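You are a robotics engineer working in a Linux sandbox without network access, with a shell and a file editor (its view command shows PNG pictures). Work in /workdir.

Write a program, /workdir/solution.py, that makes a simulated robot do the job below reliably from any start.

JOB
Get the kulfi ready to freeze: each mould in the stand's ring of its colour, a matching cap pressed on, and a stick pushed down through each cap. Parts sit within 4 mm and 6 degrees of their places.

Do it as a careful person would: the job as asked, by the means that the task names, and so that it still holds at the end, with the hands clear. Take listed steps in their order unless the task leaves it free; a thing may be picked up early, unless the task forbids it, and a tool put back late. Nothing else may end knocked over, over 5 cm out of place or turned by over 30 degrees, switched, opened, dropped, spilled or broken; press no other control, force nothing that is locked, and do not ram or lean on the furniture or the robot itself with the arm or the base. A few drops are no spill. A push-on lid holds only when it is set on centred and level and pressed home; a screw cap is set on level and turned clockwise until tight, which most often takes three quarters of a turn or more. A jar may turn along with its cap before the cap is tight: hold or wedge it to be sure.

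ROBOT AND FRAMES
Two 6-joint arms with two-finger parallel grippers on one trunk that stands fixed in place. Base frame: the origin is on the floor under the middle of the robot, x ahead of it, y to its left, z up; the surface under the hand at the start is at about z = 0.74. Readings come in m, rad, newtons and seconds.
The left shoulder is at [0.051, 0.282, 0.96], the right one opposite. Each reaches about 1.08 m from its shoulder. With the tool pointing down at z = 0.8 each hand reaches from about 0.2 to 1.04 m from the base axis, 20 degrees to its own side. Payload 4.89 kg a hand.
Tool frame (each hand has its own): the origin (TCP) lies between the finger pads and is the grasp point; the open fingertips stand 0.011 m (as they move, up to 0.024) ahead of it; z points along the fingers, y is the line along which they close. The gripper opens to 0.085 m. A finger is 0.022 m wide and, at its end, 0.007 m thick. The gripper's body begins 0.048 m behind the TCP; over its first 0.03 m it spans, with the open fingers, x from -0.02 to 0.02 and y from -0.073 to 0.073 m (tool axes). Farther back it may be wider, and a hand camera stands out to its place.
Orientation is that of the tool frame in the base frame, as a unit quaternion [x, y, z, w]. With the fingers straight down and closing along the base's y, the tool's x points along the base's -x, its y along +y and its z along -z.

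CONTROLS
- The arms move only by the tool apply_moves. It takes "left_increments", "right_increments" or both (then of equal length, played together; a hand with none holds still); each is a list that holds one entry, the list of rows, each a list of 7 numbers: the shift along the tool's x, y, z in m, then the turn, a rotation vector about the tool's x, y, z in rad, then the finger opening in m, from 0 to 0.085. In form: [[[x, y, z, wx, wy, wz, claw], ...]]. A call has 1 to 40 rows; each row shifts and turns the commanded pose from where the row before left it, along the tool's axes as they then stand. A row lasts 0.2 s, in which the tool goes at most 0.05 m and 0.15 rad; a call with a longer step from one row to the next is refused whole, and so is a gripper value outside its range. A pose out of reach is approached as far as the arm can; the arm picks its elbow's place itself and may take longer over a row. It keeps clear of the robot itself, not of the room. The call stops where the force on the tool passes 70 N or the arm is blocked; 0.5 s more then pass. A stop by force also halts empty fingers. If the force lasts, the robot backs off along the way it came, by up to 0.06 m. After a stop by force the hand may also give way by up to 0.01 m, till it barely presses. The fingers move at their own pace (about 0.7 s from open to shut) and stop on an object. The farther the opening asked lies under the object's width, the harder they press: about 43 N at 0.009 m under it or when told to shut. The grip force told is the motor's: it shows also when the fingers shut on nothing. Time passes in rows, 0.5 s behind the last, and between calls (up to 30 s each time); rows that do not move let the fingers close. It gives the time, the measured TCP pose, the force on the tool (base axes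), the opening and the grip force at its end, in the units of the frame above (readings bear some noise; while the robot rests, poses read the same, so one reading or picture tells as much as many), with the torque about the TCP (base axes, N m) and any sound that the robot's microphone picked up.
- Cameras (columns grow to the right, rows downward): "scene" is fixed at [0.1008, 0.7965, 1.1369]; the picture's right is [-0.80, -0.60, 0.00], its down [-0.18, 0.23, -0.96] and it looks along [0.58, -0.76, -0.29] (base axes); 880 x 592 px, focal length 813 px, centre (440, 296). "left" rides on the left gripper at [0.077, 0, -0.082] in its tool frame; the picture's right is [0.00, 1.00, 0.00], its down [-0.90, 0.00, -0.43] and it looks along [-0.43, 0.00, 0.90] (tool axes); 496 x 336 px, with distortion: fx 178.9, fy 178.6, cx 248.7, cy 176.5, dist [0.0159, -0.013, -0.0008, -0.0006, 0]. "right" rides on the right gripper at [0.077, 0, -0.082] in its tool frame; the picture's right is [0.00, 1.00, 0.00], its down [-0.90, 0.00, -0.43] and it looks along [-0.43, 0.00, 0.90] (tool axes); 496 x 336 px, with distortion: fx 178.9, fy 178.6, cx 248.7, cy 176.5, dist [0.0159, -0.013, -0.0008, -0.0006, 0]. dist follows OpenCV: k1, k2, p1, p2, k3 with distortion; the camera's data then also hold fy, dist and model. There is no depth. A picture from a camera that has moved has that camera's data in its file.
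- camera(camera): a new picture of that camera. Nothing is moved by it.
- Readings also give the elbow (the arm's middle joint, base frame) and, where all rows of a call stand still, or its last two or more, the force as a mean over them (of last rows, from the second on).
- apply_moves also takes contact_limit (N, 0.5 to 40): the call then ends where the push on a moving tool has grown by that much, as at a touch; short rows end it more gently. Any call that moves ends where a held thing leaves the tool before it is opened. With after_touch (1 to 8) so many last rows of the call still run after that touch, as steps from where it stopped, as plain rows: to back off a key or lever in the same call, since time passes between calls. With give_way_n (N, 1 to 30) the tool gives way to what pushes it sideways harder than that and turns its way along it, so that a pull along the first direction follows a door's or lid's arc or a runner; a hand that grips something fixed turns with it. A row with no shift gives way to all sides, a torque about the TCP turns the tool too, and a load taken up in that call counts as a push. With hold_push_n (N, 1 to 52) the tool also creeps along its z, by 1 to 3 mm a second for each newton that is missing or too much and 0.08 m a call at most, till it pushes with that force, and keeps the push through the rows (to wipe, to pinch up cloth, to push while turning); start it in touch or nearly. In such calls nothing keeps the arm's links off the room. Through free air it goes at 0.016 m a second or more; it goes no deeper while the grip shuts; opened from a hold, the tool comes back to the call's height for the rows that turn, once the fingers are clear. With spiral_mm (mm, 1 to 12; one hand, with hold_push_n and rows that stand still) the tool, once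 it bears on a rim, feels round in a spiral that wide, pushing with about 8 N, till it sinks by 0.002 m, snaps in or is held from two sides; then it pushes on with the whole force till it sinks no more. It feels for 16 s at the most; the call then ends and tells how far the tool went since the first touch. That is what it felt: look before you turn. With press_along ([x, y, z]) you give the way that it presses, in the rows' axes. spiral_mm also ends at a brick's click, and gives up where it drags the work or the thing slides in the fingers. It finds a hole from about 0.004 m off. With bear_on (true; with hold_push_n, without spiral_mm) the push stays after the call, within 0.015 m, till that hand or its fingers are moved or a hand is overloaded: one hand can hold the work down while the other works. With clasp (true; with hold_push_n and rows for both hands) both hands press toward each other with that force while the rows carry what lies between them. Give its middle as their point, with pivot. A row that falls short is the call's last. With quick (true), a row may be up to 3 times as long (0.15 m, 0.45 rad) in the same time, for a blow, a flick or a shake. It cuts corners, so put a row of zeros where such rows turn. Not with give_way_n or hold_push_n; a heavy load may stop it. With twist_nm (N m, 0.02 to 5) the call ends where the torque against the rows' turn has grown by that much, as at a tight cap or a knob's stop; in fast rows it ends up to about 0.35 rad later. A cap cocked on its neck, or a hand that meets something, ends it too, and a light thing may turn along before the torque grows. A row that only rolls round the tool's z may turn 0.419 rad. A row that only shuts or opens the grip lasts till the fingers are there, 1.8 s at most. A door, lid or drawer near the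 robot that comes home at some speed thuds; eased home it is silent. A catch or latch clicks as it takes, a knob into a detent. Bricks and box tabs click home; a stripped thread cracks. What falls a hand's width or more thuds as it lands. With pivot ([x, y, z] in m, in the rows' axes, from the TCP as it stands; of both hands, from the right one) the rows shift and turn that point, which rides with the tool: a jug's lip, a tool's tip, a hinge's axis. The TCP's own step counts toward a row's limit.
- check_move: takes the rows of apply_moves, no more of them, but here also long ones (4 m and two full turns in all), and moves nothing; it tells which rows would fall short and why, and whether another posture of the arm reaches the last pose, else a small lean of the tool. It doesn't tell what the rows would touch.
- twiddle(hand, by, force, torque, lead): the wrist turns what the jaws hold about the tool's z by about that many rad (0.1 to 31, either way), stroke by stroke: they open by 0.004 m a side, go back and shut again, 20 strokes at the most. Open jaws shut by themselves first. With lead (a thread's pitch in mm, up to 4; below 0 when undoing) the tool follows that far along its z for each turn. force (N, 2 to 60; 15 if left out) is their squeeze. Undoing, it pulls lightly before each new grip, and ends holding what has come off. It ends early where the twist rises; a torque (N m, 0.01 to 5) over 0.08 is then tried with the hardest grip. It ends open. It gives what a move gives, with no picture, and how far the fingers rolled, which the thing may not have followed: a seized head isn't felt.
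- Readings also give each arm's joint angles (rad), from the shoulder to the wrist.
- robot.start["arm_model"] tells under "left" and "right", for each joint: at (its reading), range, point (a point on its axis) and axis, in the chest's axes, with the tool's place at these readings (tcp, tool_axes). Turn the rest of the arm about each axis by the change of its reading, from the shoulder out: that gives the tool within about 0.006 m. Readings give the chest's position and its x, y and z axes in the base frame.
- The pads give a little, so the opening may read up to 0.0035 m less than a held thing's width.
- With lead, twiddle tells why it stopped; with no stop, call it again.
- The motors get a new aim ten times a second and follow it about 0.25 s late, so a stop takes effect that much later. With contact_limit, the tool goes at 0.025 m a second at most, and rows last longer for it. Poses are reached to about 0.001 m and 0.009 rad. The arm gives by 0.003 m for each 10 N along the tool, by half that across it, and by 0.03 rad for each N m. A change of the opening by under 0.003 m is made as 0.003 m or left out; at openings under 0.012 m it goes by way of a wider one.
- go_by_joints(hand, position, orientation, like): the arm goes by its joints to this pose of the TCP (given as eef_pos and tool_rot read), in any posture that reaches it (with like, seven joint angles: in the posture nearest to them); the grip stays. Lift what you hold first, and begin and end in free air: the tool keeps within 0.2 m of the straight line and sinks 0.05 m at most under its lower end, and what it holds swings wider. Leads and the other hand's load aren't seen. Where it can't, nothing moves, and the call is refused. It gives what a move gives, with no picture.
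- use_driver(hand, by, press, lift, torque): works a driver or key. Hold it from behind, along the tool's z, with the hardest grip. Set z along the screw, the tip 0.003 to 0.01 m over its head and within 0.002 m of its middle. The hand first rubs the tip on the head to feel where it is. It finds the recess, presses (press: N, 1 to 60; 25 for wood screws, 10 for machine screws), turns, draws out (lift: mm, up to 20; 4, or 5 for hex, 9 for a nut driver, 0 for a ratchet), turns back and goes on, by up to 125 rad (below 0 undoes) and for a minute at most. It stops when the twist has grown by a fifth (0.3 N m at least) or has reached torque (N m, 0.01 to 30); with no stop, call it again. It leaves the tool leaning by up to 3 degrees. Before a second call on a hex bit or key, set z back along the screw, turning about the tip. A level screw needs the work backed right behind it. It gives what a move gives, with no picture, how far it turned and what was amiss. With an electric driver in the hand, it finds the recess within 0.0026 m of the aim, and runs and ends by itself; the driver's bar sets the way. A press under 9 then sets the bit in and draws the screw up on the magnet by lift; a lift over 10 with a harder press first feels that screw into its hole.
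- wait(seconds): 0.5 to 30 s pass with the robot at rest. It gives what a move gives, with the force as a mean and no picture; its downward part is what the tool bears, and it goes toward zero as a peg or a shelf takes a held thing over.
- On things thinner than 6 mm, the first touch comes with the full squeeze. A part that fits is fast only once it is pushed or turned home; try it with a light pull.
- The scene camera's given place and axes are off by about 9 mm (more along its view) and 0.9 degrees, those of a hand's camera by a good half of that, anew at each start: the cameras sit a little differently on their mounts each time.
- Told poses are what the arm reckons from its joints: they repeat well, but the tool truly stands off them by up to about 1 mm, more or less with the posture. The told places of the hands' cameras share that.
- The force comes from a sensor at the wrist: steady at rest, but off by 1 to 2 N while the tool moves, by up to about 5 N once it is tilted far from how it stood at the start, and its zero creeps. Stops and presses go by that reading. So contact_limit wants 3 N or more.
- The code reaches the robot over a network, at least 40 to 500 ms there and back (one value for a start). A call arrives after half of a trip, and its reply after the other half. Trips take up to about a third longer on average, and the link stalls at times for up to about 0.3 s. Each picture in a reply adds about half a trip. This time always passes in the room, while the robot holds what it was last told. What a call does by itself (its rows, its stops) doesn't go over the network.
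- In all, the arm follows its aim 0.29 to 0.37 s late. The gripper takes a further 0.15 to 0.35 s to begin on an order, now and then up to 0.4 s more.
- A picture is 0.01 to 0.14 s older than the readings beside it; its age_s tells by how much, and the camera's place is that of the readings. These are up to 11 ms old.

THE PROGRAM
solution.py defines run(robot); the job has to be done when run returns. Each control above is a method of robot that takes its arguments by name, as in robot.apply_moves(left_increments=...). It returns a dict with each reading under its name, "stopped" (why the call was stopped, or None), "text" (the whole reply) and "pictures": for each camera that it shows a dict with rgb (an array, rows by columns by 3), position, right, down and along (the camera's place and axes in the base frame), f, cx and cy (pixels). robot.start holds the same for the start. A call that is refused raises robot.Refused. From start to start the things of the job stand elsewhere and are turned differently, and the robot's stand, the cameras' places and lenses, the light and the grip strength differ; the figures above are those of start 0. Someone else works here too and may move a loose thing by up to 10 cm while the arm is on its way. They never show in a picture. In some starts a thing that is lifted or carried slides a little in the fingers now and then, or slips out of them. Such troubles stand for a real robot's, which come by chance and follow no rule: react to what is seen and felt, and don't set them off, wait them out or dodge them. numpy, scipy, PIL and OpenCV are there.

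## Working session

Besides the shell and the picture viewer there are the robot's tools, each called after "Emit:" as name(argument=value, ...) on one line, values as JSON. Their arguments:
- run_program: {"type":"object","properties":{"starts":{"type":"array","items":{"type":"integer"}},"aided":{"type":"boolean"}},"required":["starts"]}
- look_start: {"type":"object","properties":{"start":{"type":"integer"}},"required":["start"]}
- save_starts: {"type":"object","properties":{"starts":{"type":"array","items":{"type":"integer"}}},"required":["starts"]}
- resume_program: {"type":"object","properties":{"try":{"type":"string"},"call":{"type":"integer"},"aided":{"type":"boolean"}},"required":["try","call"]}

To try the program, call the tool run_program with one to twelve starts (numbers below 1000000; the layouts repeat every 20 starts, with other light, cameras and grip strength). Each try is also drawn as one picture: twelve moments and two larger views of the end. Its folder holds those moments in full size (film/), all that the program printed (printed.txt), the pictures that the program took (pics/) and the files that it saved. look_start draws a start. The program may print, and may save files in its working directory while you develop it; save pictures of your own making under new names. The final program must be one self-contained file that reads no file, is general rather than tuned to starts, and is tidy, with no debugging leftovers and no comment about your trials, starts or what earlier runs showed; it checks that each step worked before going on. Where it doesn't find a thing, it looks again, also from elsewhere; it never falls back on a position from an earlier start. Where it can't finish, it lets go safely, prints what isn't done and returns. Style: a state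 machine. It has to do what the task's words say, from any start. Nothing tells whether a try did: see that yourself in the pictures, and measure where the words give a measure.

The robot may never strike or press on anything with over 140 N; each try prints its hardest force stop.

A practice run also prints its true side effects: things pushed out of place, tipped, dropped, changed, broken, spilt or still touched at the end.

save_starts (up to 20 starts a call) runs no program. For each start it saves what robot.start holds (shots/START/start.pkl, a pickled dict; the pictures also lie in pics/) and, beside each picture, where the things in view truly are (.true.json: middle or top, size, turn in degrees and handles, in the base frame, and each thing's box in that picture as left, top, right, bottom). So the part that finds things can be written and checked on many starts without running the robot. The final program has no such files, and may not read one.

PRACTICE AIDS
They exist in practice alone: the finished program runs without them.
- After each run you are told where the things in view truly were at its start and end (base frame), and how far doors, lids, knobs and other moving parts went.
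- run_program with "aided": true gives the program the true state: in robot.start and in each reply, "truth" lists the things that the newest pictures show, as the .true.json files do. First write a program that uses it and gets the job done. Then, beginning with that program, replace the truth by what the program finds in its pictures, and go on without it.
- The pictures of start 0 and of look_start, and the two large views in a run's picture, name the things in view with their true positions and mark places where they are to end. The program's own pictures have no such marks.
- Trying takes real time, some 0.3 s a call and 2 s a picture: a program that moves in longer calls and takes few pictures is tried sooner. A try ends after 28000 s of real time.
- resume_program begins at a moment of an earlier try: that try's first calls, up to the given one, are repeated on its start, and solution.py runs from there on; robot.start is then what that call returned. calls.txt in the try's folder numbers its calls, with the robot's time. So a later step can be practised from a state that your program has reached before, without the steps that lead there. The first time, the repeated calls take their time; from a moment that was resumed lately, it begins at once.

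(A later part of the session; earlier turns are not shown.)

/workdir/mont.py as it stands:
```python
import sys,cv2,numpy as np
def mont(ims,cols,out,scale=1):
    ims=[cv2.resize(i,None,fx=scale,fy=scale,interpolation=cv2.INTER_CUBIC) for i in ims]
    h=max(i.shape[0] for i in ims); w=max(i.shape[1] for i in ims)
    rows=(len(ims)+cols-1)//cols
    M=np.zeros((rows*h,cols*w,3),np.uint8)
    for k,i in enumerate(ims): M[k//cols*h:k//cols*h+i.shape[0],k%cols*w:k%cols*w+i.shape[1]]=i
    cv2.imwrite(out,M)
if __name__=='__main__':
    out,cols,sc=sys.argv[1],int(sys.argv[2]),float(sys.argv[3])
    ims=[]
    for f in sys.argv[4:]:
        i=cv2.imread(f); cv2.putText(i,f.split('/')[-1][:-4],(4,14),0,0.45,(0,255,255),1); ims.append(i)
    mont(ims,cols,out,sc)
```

```bash
cd /workdir; grep -n -A9 "153.0 held" runs/008_start7/printed.txt | cut -c1-150;  grep -n -B2 -A1 "^   T pink kulfi mould" runs/008_start7/printed.txt | cut -c1-150; grep -n -A9 "194.4 held" runs/008_start10/printed.txt | cut -c1-150; grep  "^   T orange kulfi mould" runs/008_start10/printed.txt; ls runs/008_start9; python3 - <<'E'
import pickle
L=pickle.load(open('runs/008_start9/log.pkl','rb'))
prev=None
for e in L:
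    st=[t for t in e['state']['truth'] if 'stand' in t['name']]
    if st and st[0]['centre']!=prev: print(e['state']['clock'],e['tag'],st[0]); prev=st[0]['centre']
for e in L:
    if 219<e['state']['clock']<270:
        print(e['state']['clock'],e['tag'],[(t['name'],t['centre']) for t in e['state']['truth'] if 'mould' in t['name']])
E
```

```text
37:153.0 held pink kulfi cap [ 0.  0. 26.] 0 0.0148 38.8 [0.515, -0.035, 0.758]
38-156.1 lift pink kulfi cap [-0.  1. 26.] 0 0.0148 38.7 [0.516, -0.034, 0.873]
39-159.0 over pink kulfi cap [ 1.  1. 26.] 0 0.0148 38.1 [0.491, 0.203, 0.874]
40-160.4 over2 pink kulfi cap [ 1.  0. 26.] 0 0.0148 38.6 [0.492, 0.204, 0.859]
41-touch [0.4926 0.2036 0.8802]
42-press [0.4927 0.2044 0.8788] [-3.2, -1.1, 36.0]
43-open [0.4928 0.2042 0.8793]
44-up [0.4919 0.201  0.9024]
45-   T pink kulfi cap [0.492, 0.201, 0.845] 92.0 0 [0.835, 0.855]
46-176.1 held green kulfi cap [-1. -0. 26.] 0 0.0144 38.0 [0.498, -0.116, 0.758]
3-14.9 over pink kulfi mould [-1. -0. 53.] 0 0.0437 24.0 [0.607, 0.244, 0.907]
4-16.1 over2 pink kulfi mould [-0.  0. 53.] 0 0.0437 24.1 [0.607, 0.245, 0.877]
5:   T pink kulfi mould [0.607, 0.245, 0.795] -159.0 0 [0.746, 0.844]
6-   T round kulfi stand [0.549, 0.223, 0.79] -99.0 0 [0.74, 0.84]
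--
21-85.1 over pink kulfi mould [ 1.  0. 52.] 0 0.0437 23.8 [0.491, 0.201, 0.908]
22-86.2 over2 pink kulfi mould [ 1. -0. 52.] 0 0.0437 24.3 [0.491, 0.201, 0.878]
23:   T pink kulfi mould [0.492, 0.202, 0.795] -159.0 0 [0.746, 0.844]
24-   T round kulfi stand [0.549, 0.223, 0.79] -99.0 0 [0.74, 0.84]
57:194.4 held orange kulfi cap [ 1. -1. 27.] 0 0.0141 45.5 [0.489, -0.045, 0.758]
58-196.6 lift orange kulfi cap [-0. -0. 27.] 0 0.0141 44.7 [0.489, -0.045, 0.872]
59-199.1 over orange kulfi cap [-0. -0. 27.] 0 0.0141 44.6 [0.594, 0.077, 0.872]
60-200.4 over2 orange kulfi cap [ 1. -0. 28.] 0 0.0141 44.6 [0.594, 0.076, 0.857]
61-touch [0.5948 0.0764 0.8801]
62-    go [0.594  0.076  0.8801] 204.6  snap
63-press [0.595  0.0766 0.8708] [-4.4, -2.8, 35.0]
64-open [0.5953 0.0772 0.8706]
65-up [0.5932 0.0759 0.9036]
66-   T orange kulfi cap [0.595, 0.076, 0.844] 159.0 0 [0.834, 0.854]
   T orange kulfi mould [0.501, 0.16, 0.795] -42.0 0 [0.746, 0.844]
   T orange kulfi mould [0.593, 0.076, 0.795] -42.0 0 [0.746, 0.844]
calls.txt
film
film.png
log.pkl
pics
printed.txt
solution.py
5.2 pre {'name': 'round kulfi stand', 'centre': [0.585, 0.23, 0.79], 'size': [0.182, 0.18, 0.1], 'yaw': -96.0, 'tilt': 0, 'foot_top_z': [0.74, 0.84]}
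94.5 placed {'name': 'round kulfi stand', 'centre': [0.585, 0.231, 0.79], 'size': [0.182, 0.18, 0.1], 'yaw': -96.0, 'tilt': 0, 'foot_top_z': [0.74, 0.84]}
167.3 placed {'name': 'round kulfi stand', 'centre': [0.586, 0.231, 0.79], 'size': [0.182, 0.18, 0.1], 'yaw': -96.0, 'tilt': 0, 'foot_top_z': [0.74, 0.84]}
191.2 placed {'name': 'round kulfi stand', 'centre': [0.586, 0.232, 0.79], 'size': [0.182, 0.18, 0.1], 'yaw': -96.0, 'tilt': 0, 'foot_top_z': [0.74, 0.84]}
220.0 held [('green kulfi mould', [0.593, 0.295, 0.795]), ('orange kulfi mould', [0.537, 0.269, 0.795]), ('pink kulfi mould', [0.644, 0.257, 0.795]), ('green kulfi mould', [0.58, 0.171, 0.795]), ('orange kulfi mould', [0.636, 0.196, 0.795]), ('pink kulfi mould', [0.529, 0.208, 0.795])]
222.7 lift [('green kulfi mould', [0.593, 0.295, 0.795]), ('orange kulfi mould', [0.537, 0.269, 0.795]), ('pink kulfi mould', [0.644, 0.257, 0.795]), ('green kulfi mould', [0.58, 0.171, 0.795]), ('orange kulfi mould', [0.636, 0.196, 0.795]), ('pink kulfi mould', [0.529, 0.208, 0.795])]
225.4 over [('green kulfi mould', [0.593, 0.295, 0.795]), ('orange kulfi mould', [0.537, 0.269, 0.795]), ('pink kulfi mould', [0.644, 0.257, 0.795]), ('green kulfi mould', [0.58, 0.171, 0.795]), ('orange kulfi mould', [0.636, 0.196, 0.795]), ('pink kulfi mould', [0.529, 0.208, 0.795])]
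227.0 over2 [('green kulfi mould', [0.593, 0.295, 0.795]), ('orange kulfi mould', [0.537, 0.269, 0.795]), ('pink kulfi mould', [0.644, 0.257, 0.795]), ('green kulfi mould', [0.58, 0.171, 0.795]), ('orange kulfi mould', [0.636, 0.196, 0.795]), ('pink kulfi mould', [0.529, 0.208, 0.795])]
250.1 placed [('green kulfi mould', [0.593, 0.295, 0.795]), ('orange kulfi mould', [0.537, 0.269, 0.795]), ('pink kulfi mould', [0.644, 0.257, 0.795]), ('green kulfi mould', [0.58, 0.171, 0.795]), ('orange kulfi mould', [0.636, 0.196, 0.795]), ('pink kulfi mould', [0.529, 0.208, 0.795])]
252.5 pre [('green kulfi mould', [0.593, 0.295, 0.795]), ('orange kulfi mould', [0.537, 0.269, 0.795]), ('pink kulfi mould', [0.644, 0.257, 0.795]), ('green kulfi mould', [0.58, 0.171, 0.795]), ('orange kulfi mould', [0.636, 0.196, 0.795]), ('pink kulfi mould', [0.529, 0.208, 0.795])]
257.7 held [('green kulfi mould', [0.593, 0.295, 0.795]), ('orange kulfi mould', [0.537, 0.269, 0.795]), ('pink kulfi mould', [0.644, 0.257, 0.795]), ('green kulfi mould', [0.58, 0.171, 0.795]), ('orange kulfi mould', [0.636, 0.196, 0.795]), ('pink kulfi mould', [0.529, 0.208, 0.795])]
260.4 lift [('green kulfi mould', [0.593, 0.295, 0.795]), ('orange kulfi mould', [0.537, 0.269, 0.795]), ('pink kulfi mould', [0.644, 0.257, 0.795]), ('green kulfi mould', [0.58, 0.171, 0.795]), ('orange kulfi mould', [0.636, 0.196, 0.795]), ('pink kulfi mould', [0.529, 0.208, 0.795])]
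263.6 over [('green kulfi mould', [0.593, 0.295, 0.795]), ('orange kulfi mould', [0.537, 0.269, 0.795]), ('pink kulfi mould', [0.644, 0.257, 0.795]), ('green kulfi mould', [0.58, 0.171, 0.795]), ('orange kulfi mould', [0.636, 0.196, 0.795]), ('pink kulfi mould', [0.529, 0.208, 0.795])]
265.2 over2 [('green kulfi mould', [0.593, 0.295, 0.795]), ('orange kulfi mould', [0.537, 0.269, 0.795]), ('pink kulfi mould', [0.644, 0.257, 0.795]), ('green kulfi mould', [0.58, 0.171, 0.795]), ('orange kulfi mould', [0.636, 0.196, 0.795]), ('pink kulfi mould', [0.529, 0.208, 0.795])]
```

```bash
cd /workdir; python3 - <<'E'
import pickle
from mont import mont
L=pickle.load(open('runs/008_start4/log.pkl','rb'))
print([(i,e['tag']) for i,e in enumerate(L)][::6])
mont([L[i]['pic']['rgb'] for i in (0,16,35,36,40,48)],2,'pics/a.png',1.7)
E
```

```text
[(0, 'pre'), (6, 'pre'), (12, 'pre'), (18, 'pre'), (24, 'pre'), (30, 'pre'), (36, 'pre'), (42, 'pre'), (48, 'placed'), (54, 'placed'), (60, 'placed'), (66, 'placed'), (72, 'placed'), (78, 'placed'), (84, 'placed')]
```

View /workdir/pics/a.png

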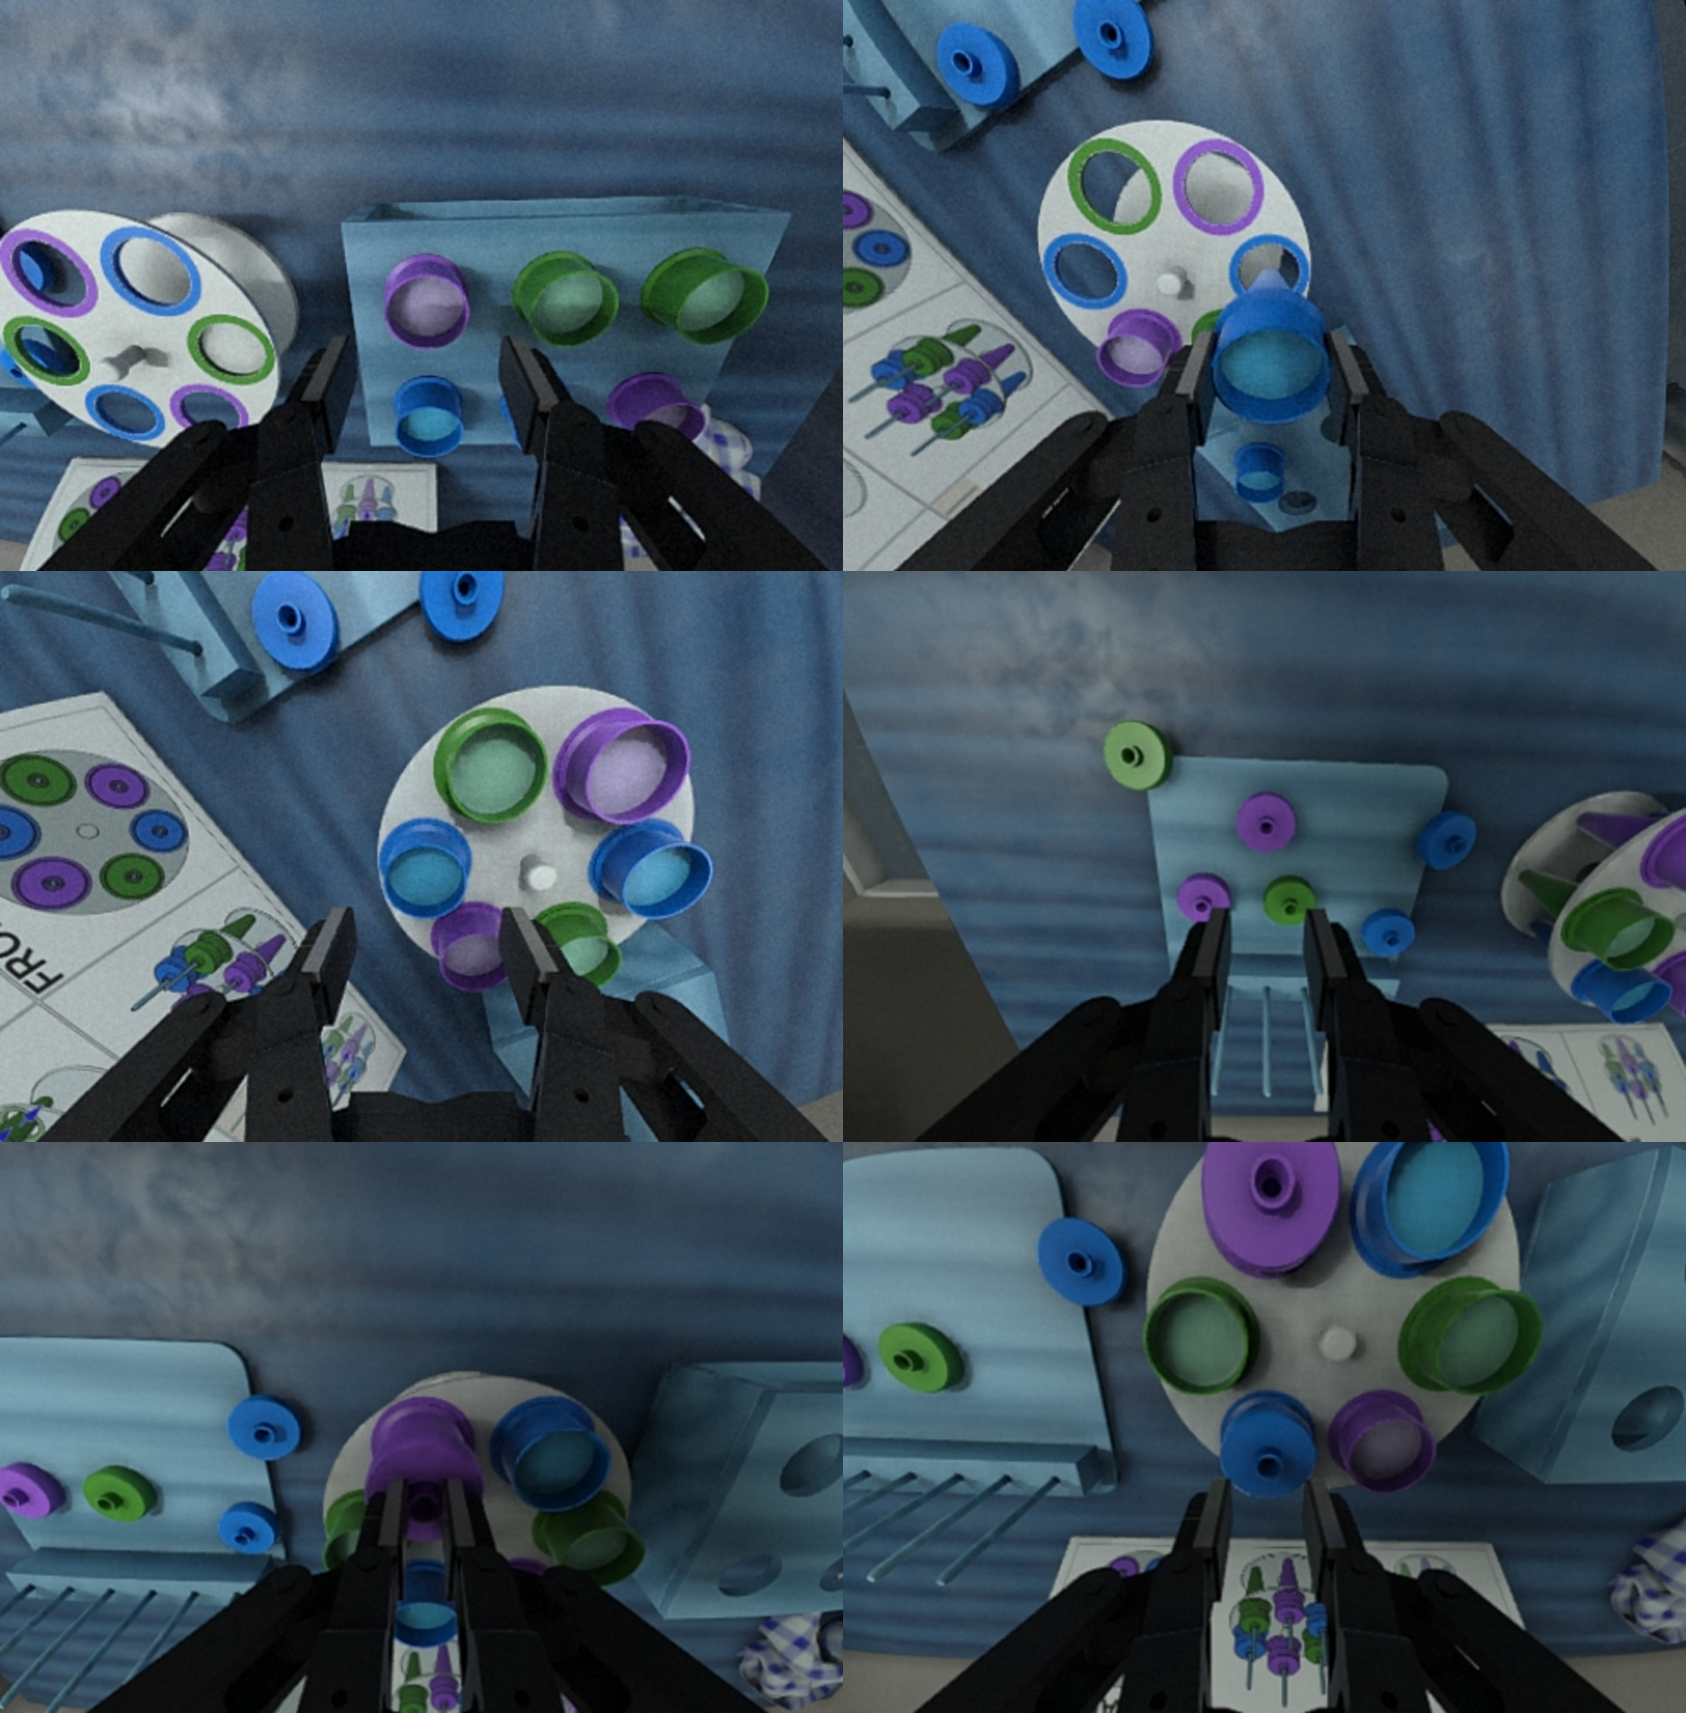

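```bash
cd /workdir; cat mont.py | head -20; python3 - <<'E'
import pickle,json,glob,numpy as np
np.set_printoptions(precision=2,suppress=True,linewidth=220)
for s in range(20):
    T=[]
    for f in sorted(glob.glob(f'shots/{s}/pics/*.true.json')):
        j=json.load(open(f)); j=j if isinstance(j,list) else j.get('things',j)
        for t in j:
            if not any(t['name']==u['name'] and np.allclose(t['centre'],u['centre']) for u in T): T.append(t)
    g=lambda n:np.array([t['centre'][:2] for t in T if n in t['name']]).reshape(-1,2)
    st=g('stand')[0]; dl=lambda P:np.sort(np.linalg.norm(P-[.06,.42],axis=-1)); dr=lambda P:np.sort(np.linalg.norm(P-[.06,-.42],axis=-1))
    sk=np.array([t['centre'][:2] for t in T if t['name']=='kulfi stick'])
    print(s,'stand',st,'fromR %.2f fromL %.2f'%(dr(st[None])[0],dl(st[None])[0]),'sticks L',dl(sk),'R',dr(sk)[[0,-1]],'caps L',dl(g('cap')),'R',dr(g('cap')))
print(sorted(set(t['name'] for t in T)))
E
```

```text
import sys,cv2,numpy as np
def mont(ims,cols,out,scale=1):
    ims=[cv2.resize(i,None,fx=scale,fy=scale,interpolation=cv2.INTER_CUBIC) for i in ims]
    h=max(i.shape[0] for i in ims); w=max(i.shape[1] for i in ims)
    rows=(len(ims)+cols-1)//cols
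    M=np.zeros((rows*h,cols*w,3),np.uint8)
    for k,i in enumerate(ims): M[k//cols*h:k//cols*h+i.shape[0],k%cols*w:k%cols*w+i.shape[1]]=i
    cv2.imwrite(out,M)
if __name__=='__main__':
    out,cols,sc=sys.argv[1],int(sys.argv[2]),float(sys.argv[3])
    ims=[]
    for f in sys.argv[4:]:
        i=cv2.imread(f); cv2.putText(i,f.split('/')[-1][:-4],(4,14),0,0.45,(0,255,255),1); ims.append(i)
    mont(ims,cols,out,sc)
0 stand [0.58 0.13] fromR 0.76 fromL 0.59 sticks L [0.79 0.81 0.83 0.85 0.88 0.91] R [0.66 0.73] caps L [0.68 0.73 0.81] R [0.49 0.54 0.67]
1 stand [0.58 0.24] fromR 0.84 fromL 0.55 sticks L [0.73 0.75 0.77 0.79 0.81 0.84] R [0.69 0.79] caps L [0.62 0.67 0.71] R [0.5  0.59 0.78]
2 stand [0.63 0.22] fromR 0.86 fromL 0.61 sticks L [0.78 0.8  0.82 0.84 0.86 0.89] R [0.75 0.82] caps L [0.71 0.73 0.77] R [0.6  0.64 0.75]
3 stand [0.54 0.15] fromR 0.75 fromL 0.55 sticks L [0.76 0.78 0.8  0.82 0.85 0.87] R [0.67 0.76] caps L [0.68 0.7  0.76] R [0.48 0.56 0.68]
4 stand [0.58 0.18] fromR 0.80 fromL 0.57 sticks L [0.76 0.78 0.8  0.82 0.85 0.87] R [0.67 0.76] caps L [0.71 0.71 0.76] R [0.47 0.56 0.72]
5 stand [0.69 0.15] fromR 0.85 fromL 0.69 sticks L [0.87 0.89 0.91 0.93 0.95 0.98] R [0.75 0.82] caps L [0.78 0.84 0.98] R [0.78 0.82 0.84]
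6 stand [0.55 0.14] fromR 0.74 fromL 0.56 sticks L [0.79 0.81 0.83 0.85 0.88 0.91] R [0.66 0.73] caps L [0.7  0.73 0.79] R [0.48 0.54 0.68]
7 stand [0.55 0.22] fromR 0.81 fromL 0.53 sticks L [0.72 0.74 0.76 0.78 0.8  0.82] R [0.69 0.78] caps L [0.64 0.68 0.69] R [0.53 0.6  0.74]
8 stand [0.62 0.22] fromR 0.85 fromL 0.59 sticks L [0.8  0.81 0.83 0.85 0.87 0.89] R [0.76 0.85] caps L [0.68 0.73 0.77] R [0.57 0.63 0.77]
9 stand [0.58 0.23] fromR 0.84 fromL 0.56 sticks L [0.73 0.74 0.77 0.79 0.81 0.83] R [0.69 0.78] caps L [0.65 0.67 0.71] R [0.52 0.58 0.74]
10 stand [0.55 0.12] fromR 0.73 fromL 0.57 sticks L [0.79 0.81 0.83 0.85 0.88 0.91] R [0.66 0.73] caps L [0.63 0.71 0.78] R [0.49 0.52 0.57]
11 stand [0.71 0.31] fromR 0.98 fromL 0.66 sticks L [0.84 0.86 0.87 0.89 0.91 0.93] R [0.85 0.94] caps L [0.74 0.76 0.78] R [0.69 0.75 0.89]
12 stand [0.72 0.19] fromR 0.90 fromL 0.70 sticks L [0.89 0.91 0.93 0.95 0.97 0.99] R [0.82 0.89] caps L [0.77 0.84 0.86] R [0.61 0.7  0.84]
13 stand [0.6  0.15] fromR 0.79 fromL 0.60 sticks L [0.8  0.82 0.84 0.86 0.89 0.91] R [0.72 0.8 ] caps L [0.69 0.72 0.78] R [0.56 0.58 0.71]
14 stand [0.61 0.16] fromR 0.80 fromL 0.61 sticks L [0.79 0.81 0.84 0.87 0.9  0.92] R [0.74 0.78] caps L [0.74 0.76 0.83] R [0.56 0.58 0.73]
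15 stand [0.61 0.18] fromR 0.81 fromL 0.60 sticks L [0.81 0.83 0.85 0.87 0.89 0.92] R [0.73 0.81] caps L [0.71 0.76 0.81] R [0.55 0.6  0.77]
16 stand [0.73 0.1 ] fromR 0.85 fromL 0.74 sticks L [0.94 0.96 0.98 1.   1.02 1.05] R [0.79 0.84] caps L [0.84 0.87 0.92] R [0.64 0.66 0.78]
17 stand [0.65 0.22] fromR 0.87 fromL 0.63 sticks L [0.82 0.84 0.86 0.88 0.9  0.93] R [0.8  0.87] caps L [0.73 0.77 0.83] R [0.63 0.68 0.83]
18 stand [0.6  0.19] fromR 0.81 fromL 0.59 sticks L [0.8  0.82 0.84 0.86 0.88 0.91] R [0.72 0.8 ] caps L [0.72 0.73 0.82] R [0.56 0.61 0.73]
19 stand [0.69 0.19] fromR 0.87 fromL 0.67 sticks L [0.84 0.86 0.88 0.9  0.92 0.94] R [0.77 0.84] caps L [0.7  0.77 0.83] R [0.6  0.61 0.76]
['green kulfi cap', 'green kulfi mould', 'kulfi stick', 'orange kulfi cap', 'orange kulfi mould', 'pink kulfi cap', 'pink kulfi mould', 'round kulfi stand']
```

```bash
cd /workdir; grep -h "^go" runs/006_start10/printed.txt runs/007_start10/printed.txt | sed 's/| t/t/; s/ p \[.*F/ F/; s/ T \[.*w / w /' | cut -c1-150 | head -60; python3 -c "
import pickle;s=pickle.load(open('shots/0/start.pkl','rb'));print(s['arm_model']['left']); print(s.keys())"
```

```text
go [ 0.69  -0.122  0.93 ] e [-0.1  0.  -1.2] [ 4.  2. -4.] t 121.8 F [-0.1, 0.3, 0.2] w 0.02 0.0   
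go [ 0.69  -0.122  0.91 ] e [-0.4  0.  -1.5] [ 4.  4. -4.] t 123.4 F [0.1, 0.4, 1.3] w 0.02 0.0   
go [ 0.6904 -0.122   0.9115] e [-0.3 -0.6 -0.7] [-0.  0.  2.] t 124.5 F [0.1, 0.3, 0.5] w 0.02 0.1   
go [ 0.6903 -0.1214  0.9107] e [-0.3  0.4 -0.9] [ 4.  4. -2.] t 125.7 F [0.0, 0.2, 0.4] w 0.02 0.1   
go [ 0.6903 -0.1224  0.9109] e [ 0.  -0.1 -1. ] [ 8.  8. -6.] t 126.8 F [-0.3, 0.0, 0.4] w 0.02 0.0   
go [ 0.6903 -0.1224  0.8779] e [-0.1  0.3 -0.8] [ 8.  8. -6.] t 128.9 F [0.1, -0.2, 0.9] w 0.02 0.0   
go [ 0.6903 -0.1224  0.8779] e [-0.2  0.4 -0.7] [ 0. -0. -6.] t 131.1 F [-0.1, -0.4, 0.5] w 0.0059 45.7   
go [ 0.69  -0.122  1.   ] e [-0.2 -0.3 -1.3] [ 0. -0. -6.] t 134.0 F [0.0, 0.1, 0.2] w 0.0059 45.4   
go [0.4882 0.0984 1.    ] e [ 0.4  0.6 -0.1] [ 2. -0. -6.] t 137.3 F [0.5, 0.1, 0.3] w 0.0059 45.8   
go [0.4885 0.0984 0.988 ] e [0.2 0.5 0.7] [ 2. -0. -6.] t 138.9 F [0.2, 0.2, 1.2] w 0.0059 46.0   
go [0.4884 0.0979 0.9873] e [0.3 1.  0.3] [ 6.  4. -0.] t 140.0 F [-0.2, -0.2, 0.8] w 0.0059 46.0   
go [0.4882 0.0974 0.9877] e [0.6 0.  0. ] [ 2. -0. -4.] t 141.2 F [0.0, 0.3, 0.1] w 0.0059 45.7   
go [0.4882 0.0974 0.9777] e [1.  0.3 0.2] [ 2. -0. -4.] t 143.6 F [0.1, 0.1, 0.6] w 0.0059 46.5   
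go [0.4882 0.0974 0.9677] e [ 1.3  0.5 -0.1] [ 2. -0. -4.] t 145.7 F [0.2, 0.0, 0.6] w 0.0059 45.9   
go [0.4882 0.0974 0.9577] e [1.3 0.5 0.3] [ 2. -0. -4.] t 147.7 F [0.3, 0.5, 0.4] w 0.0059 45.9   
go [0.4882 0.0974 0.9477] e [ 1.4  0.6 -0.1] [ 4. -0. -4.] t 149.6 F [0.5, 0.1, 0.9] w 0.0059 45.7   
go [0.4882 0.0974 0.9377] e [ 0.7 -0.2 -0.7] [ 2. -0. -4.] t 151.8 F [0.0, 0.1, -0.3] w 0.0059 45.9   
go [0.4882 0.0974 0.9277] e [ 1.1 -0.1 -0.6] [ 2. -0. -4.] t 153.7 F [0.2, 0.6, 0.6] w 0.0059 45.9   
go [0.4882 0.0974 0.9177] e [ 0.6  0.4 -0.8] [ 4. -0. -4.] t 155.7 F [0.2, -0.1, 0.6] w 0.0059 46.1   
go [0.4882 0.0974 0.9077] e [ 0.6  0.3 -1. ] [ 4. -0. -4.] t 157.8 F [0.0, 0.4, 1.1] w 0.0059 45.5   
go [0.4882 0.0974 0.8977] e [0.5 0.2 7.4] [ 4. -0. -4.] t 159.2 F [0.6, 0.0, 1.5] w lies on the row's line, as far along as the tool got"}
go [0.4882 0.0974 0.9036] e [0.5 0.2 1.5] [ 2. -0. -4.] t 161.0 F [0.2, -0.2, 3.6] w 0.0059 46.0   
go [0.4882 0.0974 0.9021] e [0.6 0.3 3. ] [ 2. -0. -4.] t 162.3 F [-0.1, -0.5, 8.0] w 0.0059 45.8   
go [0.4882 0.0974 0.9006] e [0.7 0.5 4.5] [ 2. -0. -4.] t 163.9 F [-0.1, -0.4, 10.2] w 0.0059 45.3   
go [0.4882 0.0974 0.8991] e [1.3 1.  5.9] [ 2. -0. -4.] t 165.2 F [-0.3, -0.8, 14.3] w 0.0059 45.9   
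go [0.4882 0.0974 0.8976] e [1.2 0.5 7.3] [ 6. -2. -4.] t 166.7 F [0.1, -0.3, 15.7] w 0.0059 45.7   
go [0.4882 0.0974 0.8961] e [1.7 0.6 8.8] [ 6. -6. -4.] t 168.1 F [-0.4, -0.5, 19.3] w 0.0059 46.5   
go [0.4882 0.0974 0.8946] e [2.  1.1 9.1] [ 4. -6. -4.] t 169.6 F [0.2, -1.0, 20.0] w 0.0059 45.7   
go [0.4882 0.0974 0.8931] e [2.  1.  9.6] [ 4. -6. -4.] t 170.9 F [-0.4, -0.9, 19.4] w 0.0059 45.8   
go [0.4882 0.0974 0.8916] e [2.  1.4 9.2] [ 2. -6. -4.] t 172.5 F [0.7, -1.4, 19.9] w 0.0059 45.8   
go [0.4882 0.0974 0.8901] e [2.  0.7 9. ] [ 4. -6. -4.] t 173.8 F [0.3, -0.8, 19.7] w 0.0059 45.9   
go [0.4882 0.0974 0.8886] e [2.  0.9 9.5] [ 2. -6. -4.] t 175.3 F [0.3, -1.2, 19.4] w 0.0059 45.9   
go [0.4882 0.0974 0.8871] e [2.5 0.9 9. ] [ 4. -4. -4.] t 176.7 F [-1.1, -0.9, 20.2] w 0.0059 45.9   
go [0.4882 0.0974 0.897 ] e [ 0.8  0.  -0.1] [-4. -4. -4.] t 178.5 F [0.6, 0.4, 0.2] w 0.0059 45.9   
go [0.4882 0.0974 0.9   ] e [0.8 0.  0.2] [-2. -4. -4.] t 180.0 F [0.2, 0.3, 0.1] w 0.0059 45.6   
go [0.4882 0.0974 0.98  ] e [ 0.7 -0.1 -0.2] [-4. -4. -4.] t 182.9 F [-0.2, 0.4, 0.1] w 0.0059 45.9   
go [0.4882 0.0994 0.98  ] e [ 0.6  0.5 -0.3] [-4. -4. -4.] t 184.5 F [0.6, -0.2, 0.0] w 0.0059 46.1   
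go [0.4882 0.0994 0.95  ] e [ 0.7  0.6 22.2] [-2. -4. -4.] t 186.1 F [0.1, 0.3, 0.2] w lies on the row's line, as far along as the tool got"}
go [0.4882 0.0994 0.98  ] e [0.9 0.5 0.3] [-2. -4. -4.] t 187.2 F [0.2, -0.1, 0.3] w 0.0059 46.3   
go [0.4882 0.1009 0.98  ] e [0.7 0.6 0.7] [-2. -4. -4.] t 188.5 F [0.1, -0.1, 0.1] w 0.0059 46.3   
go [0.4882 0.1009 0.95  ] e [ 0.4  0.  22.3] [-4. -4. -4.] t 190.1 F [0.4, -0.7, 1.2] w lies on the row's line, as far along as the tool got"}
go [0.4882 0.1009 0.98  ] e [0.6 0.2 0.3] [-2. -4. -4.] t 191.2 F [-0.1, -0.1, 0.3] w 0.0059 45.9   
go [0.4882 0.1024 0.98  ] e [0.6 0.2 0.3] [-2. -4. -4.] t 192.5 F [0.3, 0.0, 0.7] w 0.0059 45.7   
go [0.4882 0.1024 0.95  ] e [ 0.3  0.1 23.4] [-4. -4. -4.] t 194.2 F [-0.2, 0.1, 0.8] w lies on the row's line, as far along as the tool got"}
go [0.4882 0.1024 0.98  ] e [ 0.4 -0.1  0.4] [-2. -4. -4.] t 195.4 F [-0.2, -0.2, -0.1] w 0.0059 45.6   
go [0.4847 0.0974 0.98  ] e [0.5 0.8 0.2] [-4. -4. -4.] t 196.7 F [0.0, 0.6, 0.5] w 0.0059 46.0   
go [0.4847 0.0974 0.95  ] e [ 0.4  1.3 24.2] [-2. -6. -4.] t 198.3 F [0.1, 0.5, 0.7] w lies on the row's line, as far along as the tool got"}
go [0.4847 0.0974 0.98  ] e [ 0.5  0.9 -0.3] [-4. -4. -4.] t 199.4 F [0.4, 0.1, 0.0] w 0.0059 46.2   
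go [0.4917 0.0974 0.98  ] e [ 0.4  0.4 -0.1] [-4. -4. -4.] t 200.8 F [-0.3, 0.0, 0.5] w 0.0059 45.3   
go [0.4917 0.0974 0.95  ] e [ 0.1  0.6 22.1] [-4. -4. -4.] t 202.5 F [0.5, 0.6, -0.2] w lies on the row's line, as far along as the tool got"}
go [0.4917 0.0974 0.98  ] e [0.2 0.6 0.4] [-2. -4. -4.] t 203.6 F [0.3, 0.4, 0.0] w 0.0059 46.3   
go [0.4882 0.0974 0.98  ] e [0.9 0.3 0.6] [-2. -4. -4.] t 204.9 F [0.5, -0.2, -0.1] w 0.0059 46.1   
go [0.4882 0.0974 0.88  ] e [ 1.1  0.2 15.9] [-2. -4. -4.] t 209.4 F [0.0, -0.1, 1.4] w lies on the row's line, as far along as the tool got"}
go [0.4882 0.0974 0.8959] e [1.1 0.1 0. ] [-4. -4. -4.] t 211.1 F [0.0, -0.1, 1.0] w 0.02 0.3   
go [0.4882 0.0974 0.94  ] e [0.9 0.3 0.7] [-2. -6. -4.] t 212.2 F [-0.1, 0.4, -0.1] w 0.02 0.0   
go [0.4882 0.0974 0.94  ] e [0.7 0.4 0.6] [-2. -4. -4.] t 214.2 F [-0.3, 0.1, -0.4] w 0.0 38.5   
go [0.4882 0.0974 0.915 ] e [ 1.   0.7 10.2] [-4. -4. -4.] t 216.5 F [0.1, 0.0, 1.6] w lies on the row's line, as far along as the tool got"}
go [0.4882 0.0974 0.9222] e [1.3 1.  2.8] [-2. -6. -4.] t 217.8 F [-0.1, 0.1, 6.9] w 0.0 37.9   
go [0.4882 0.0974 0.9192] e [1.4 0.9 5.7] [ 2. -8. -4.] t 219.1 F [0.1, 0.1, 12.1] w 0.0 37.5   
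go [0.4882 0.0974 0.9162] e [1.8 1.3 8.4] [  4. -10.  -4.] t 220.5 F [0.1, 0.4, 18.2] w 0.0 37.4   
{'at': [0.06877, 0.25115, 0.0, 1.42367, 1.67499, 1.5708, 0.06877], 'range': [[-2.96706, 2.96706], [-1.65806, 1.95477], [0.0, 0.0], [0.03491, 2.86234], [-1.15192, 4.76475], [-2.96706, 2.96706], [-3.05433, 3.05433]], 'point': [[0.06, 0.42, 0.0], [0.0505, 0.2823, 0.0], [0.0505, 0.2823, 0.0], [0.1649, 0.4058, 0.4117], [0.5539, 0.379, 0.371], [0.5451, 0.2523, 0.371], [0.6449, 0.2454, 0.271]], 'axis': [[0.0, 0.0, -1.0], [0.0687, 0.9976, 0.0], [0.0, 0.0, 0.0], [0.0687, 0.9976, 0.0], [-0.0687, -0.9976, 0.0], [0.9976, -0.0687, 0.0001], [-0.0001, 0.0, 1.0]], 'slides': [False, False, False, False, False, False, False], 'tcp': [0.6449, 0.2454, 0.1289], 'tool_axes': [[-1.0, 0.0, -0.0001], [0.0, 1.0, 0.0], [0.0001, 0.0, -1.0]]}
dict_keys(['stopped', 'text', 'clock', 'left_eef_pos', 'left_tool_rot', 'left_contact_force', 'left_wrist_torque', 'left_grip_width', 'left_finger_force', 'left_joint angles', 'left_elbow', 'right_eef_pos', 'right_tool_rot', 'right_contact_force', 'right_wrist_torque', 'right_grip_width', 'right_finger_force', 'right_joint angles', 'right_elbow', 'chest position', 'chest axes', 'pictures', 'arm_model'])
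```

```bash
cd /workdir; ls runs/008_start4/film; python3 mont.py pics/a.png 2 1 runs/008_start4/film/*0[478]*.* runs/008_start4/film/*10*.* 2>&1 | tail -1
```

```text
00_0s.png
01_20s.png
02_44s.png
03_62s.png
04_84s.png
05_100s.png
06_128s.png
07_151s.png
08_188s.png
09_224s.png
10_277s.png
11_326s.png
```

```bash
cd /workdir; python3 mont.py pics/a.png 2 1 runs/008_start4/film/{01,07,09,10}*; python3 -c "
import cv2;print(cv2.imread('pics/a.png').shape)"
```

```text
(800, 1280, 3)
```

View /workdir/pics/a.png

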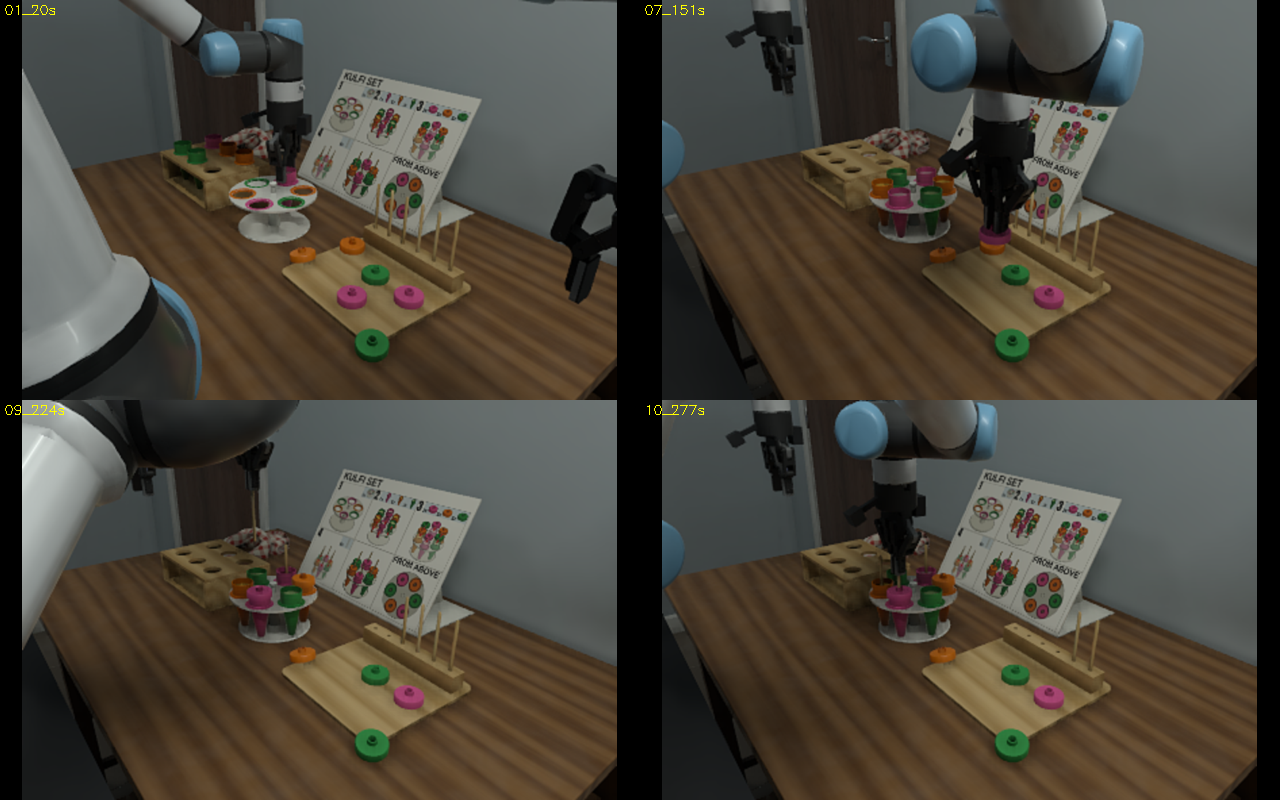

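```bash
cd /workdir; python3 - <<'E'
import pickle,cv2
from mont import mont
L=pickle.load(open('runs/008_start4/log.pkl','rb'))
def c(i,x,y,w=130): return L[i]['pic']['rgb'][y:y+w,x:x+w,::-1]
print([(i,e['tag']) for i,e in enumerate(L)][36:62])
mont([c(0,185,115),c(48,150,100),c(48,190,0),c(48,180,140),c(37,185,130),c(38,185,130),c(49,185,140),c(50,185,140),c(53,185,100)],3,'pics/a.png',4)
E
```

```text
[(36, 'pre'), (37, 'held'), (38, 'lift'), (39, 'over'), (40, 'over2'), (41, 'placed'), (42, 'pre'), (43, 'pre'), (44, 'held'), (45, 'lift'), (46, 'over'), (47, 'over2'), (48, 'placed'), (49, 'pre'), (50, 'held'), (51, 'lift'), (52, 'over'), (53, 'over2'), (54, 'placed'), (55, 'pre'), (56, 'held'), (57, 'lift'), (58, 'over'), (59, 'over2'), (60, 'placed'), (61, 'pre')]
```

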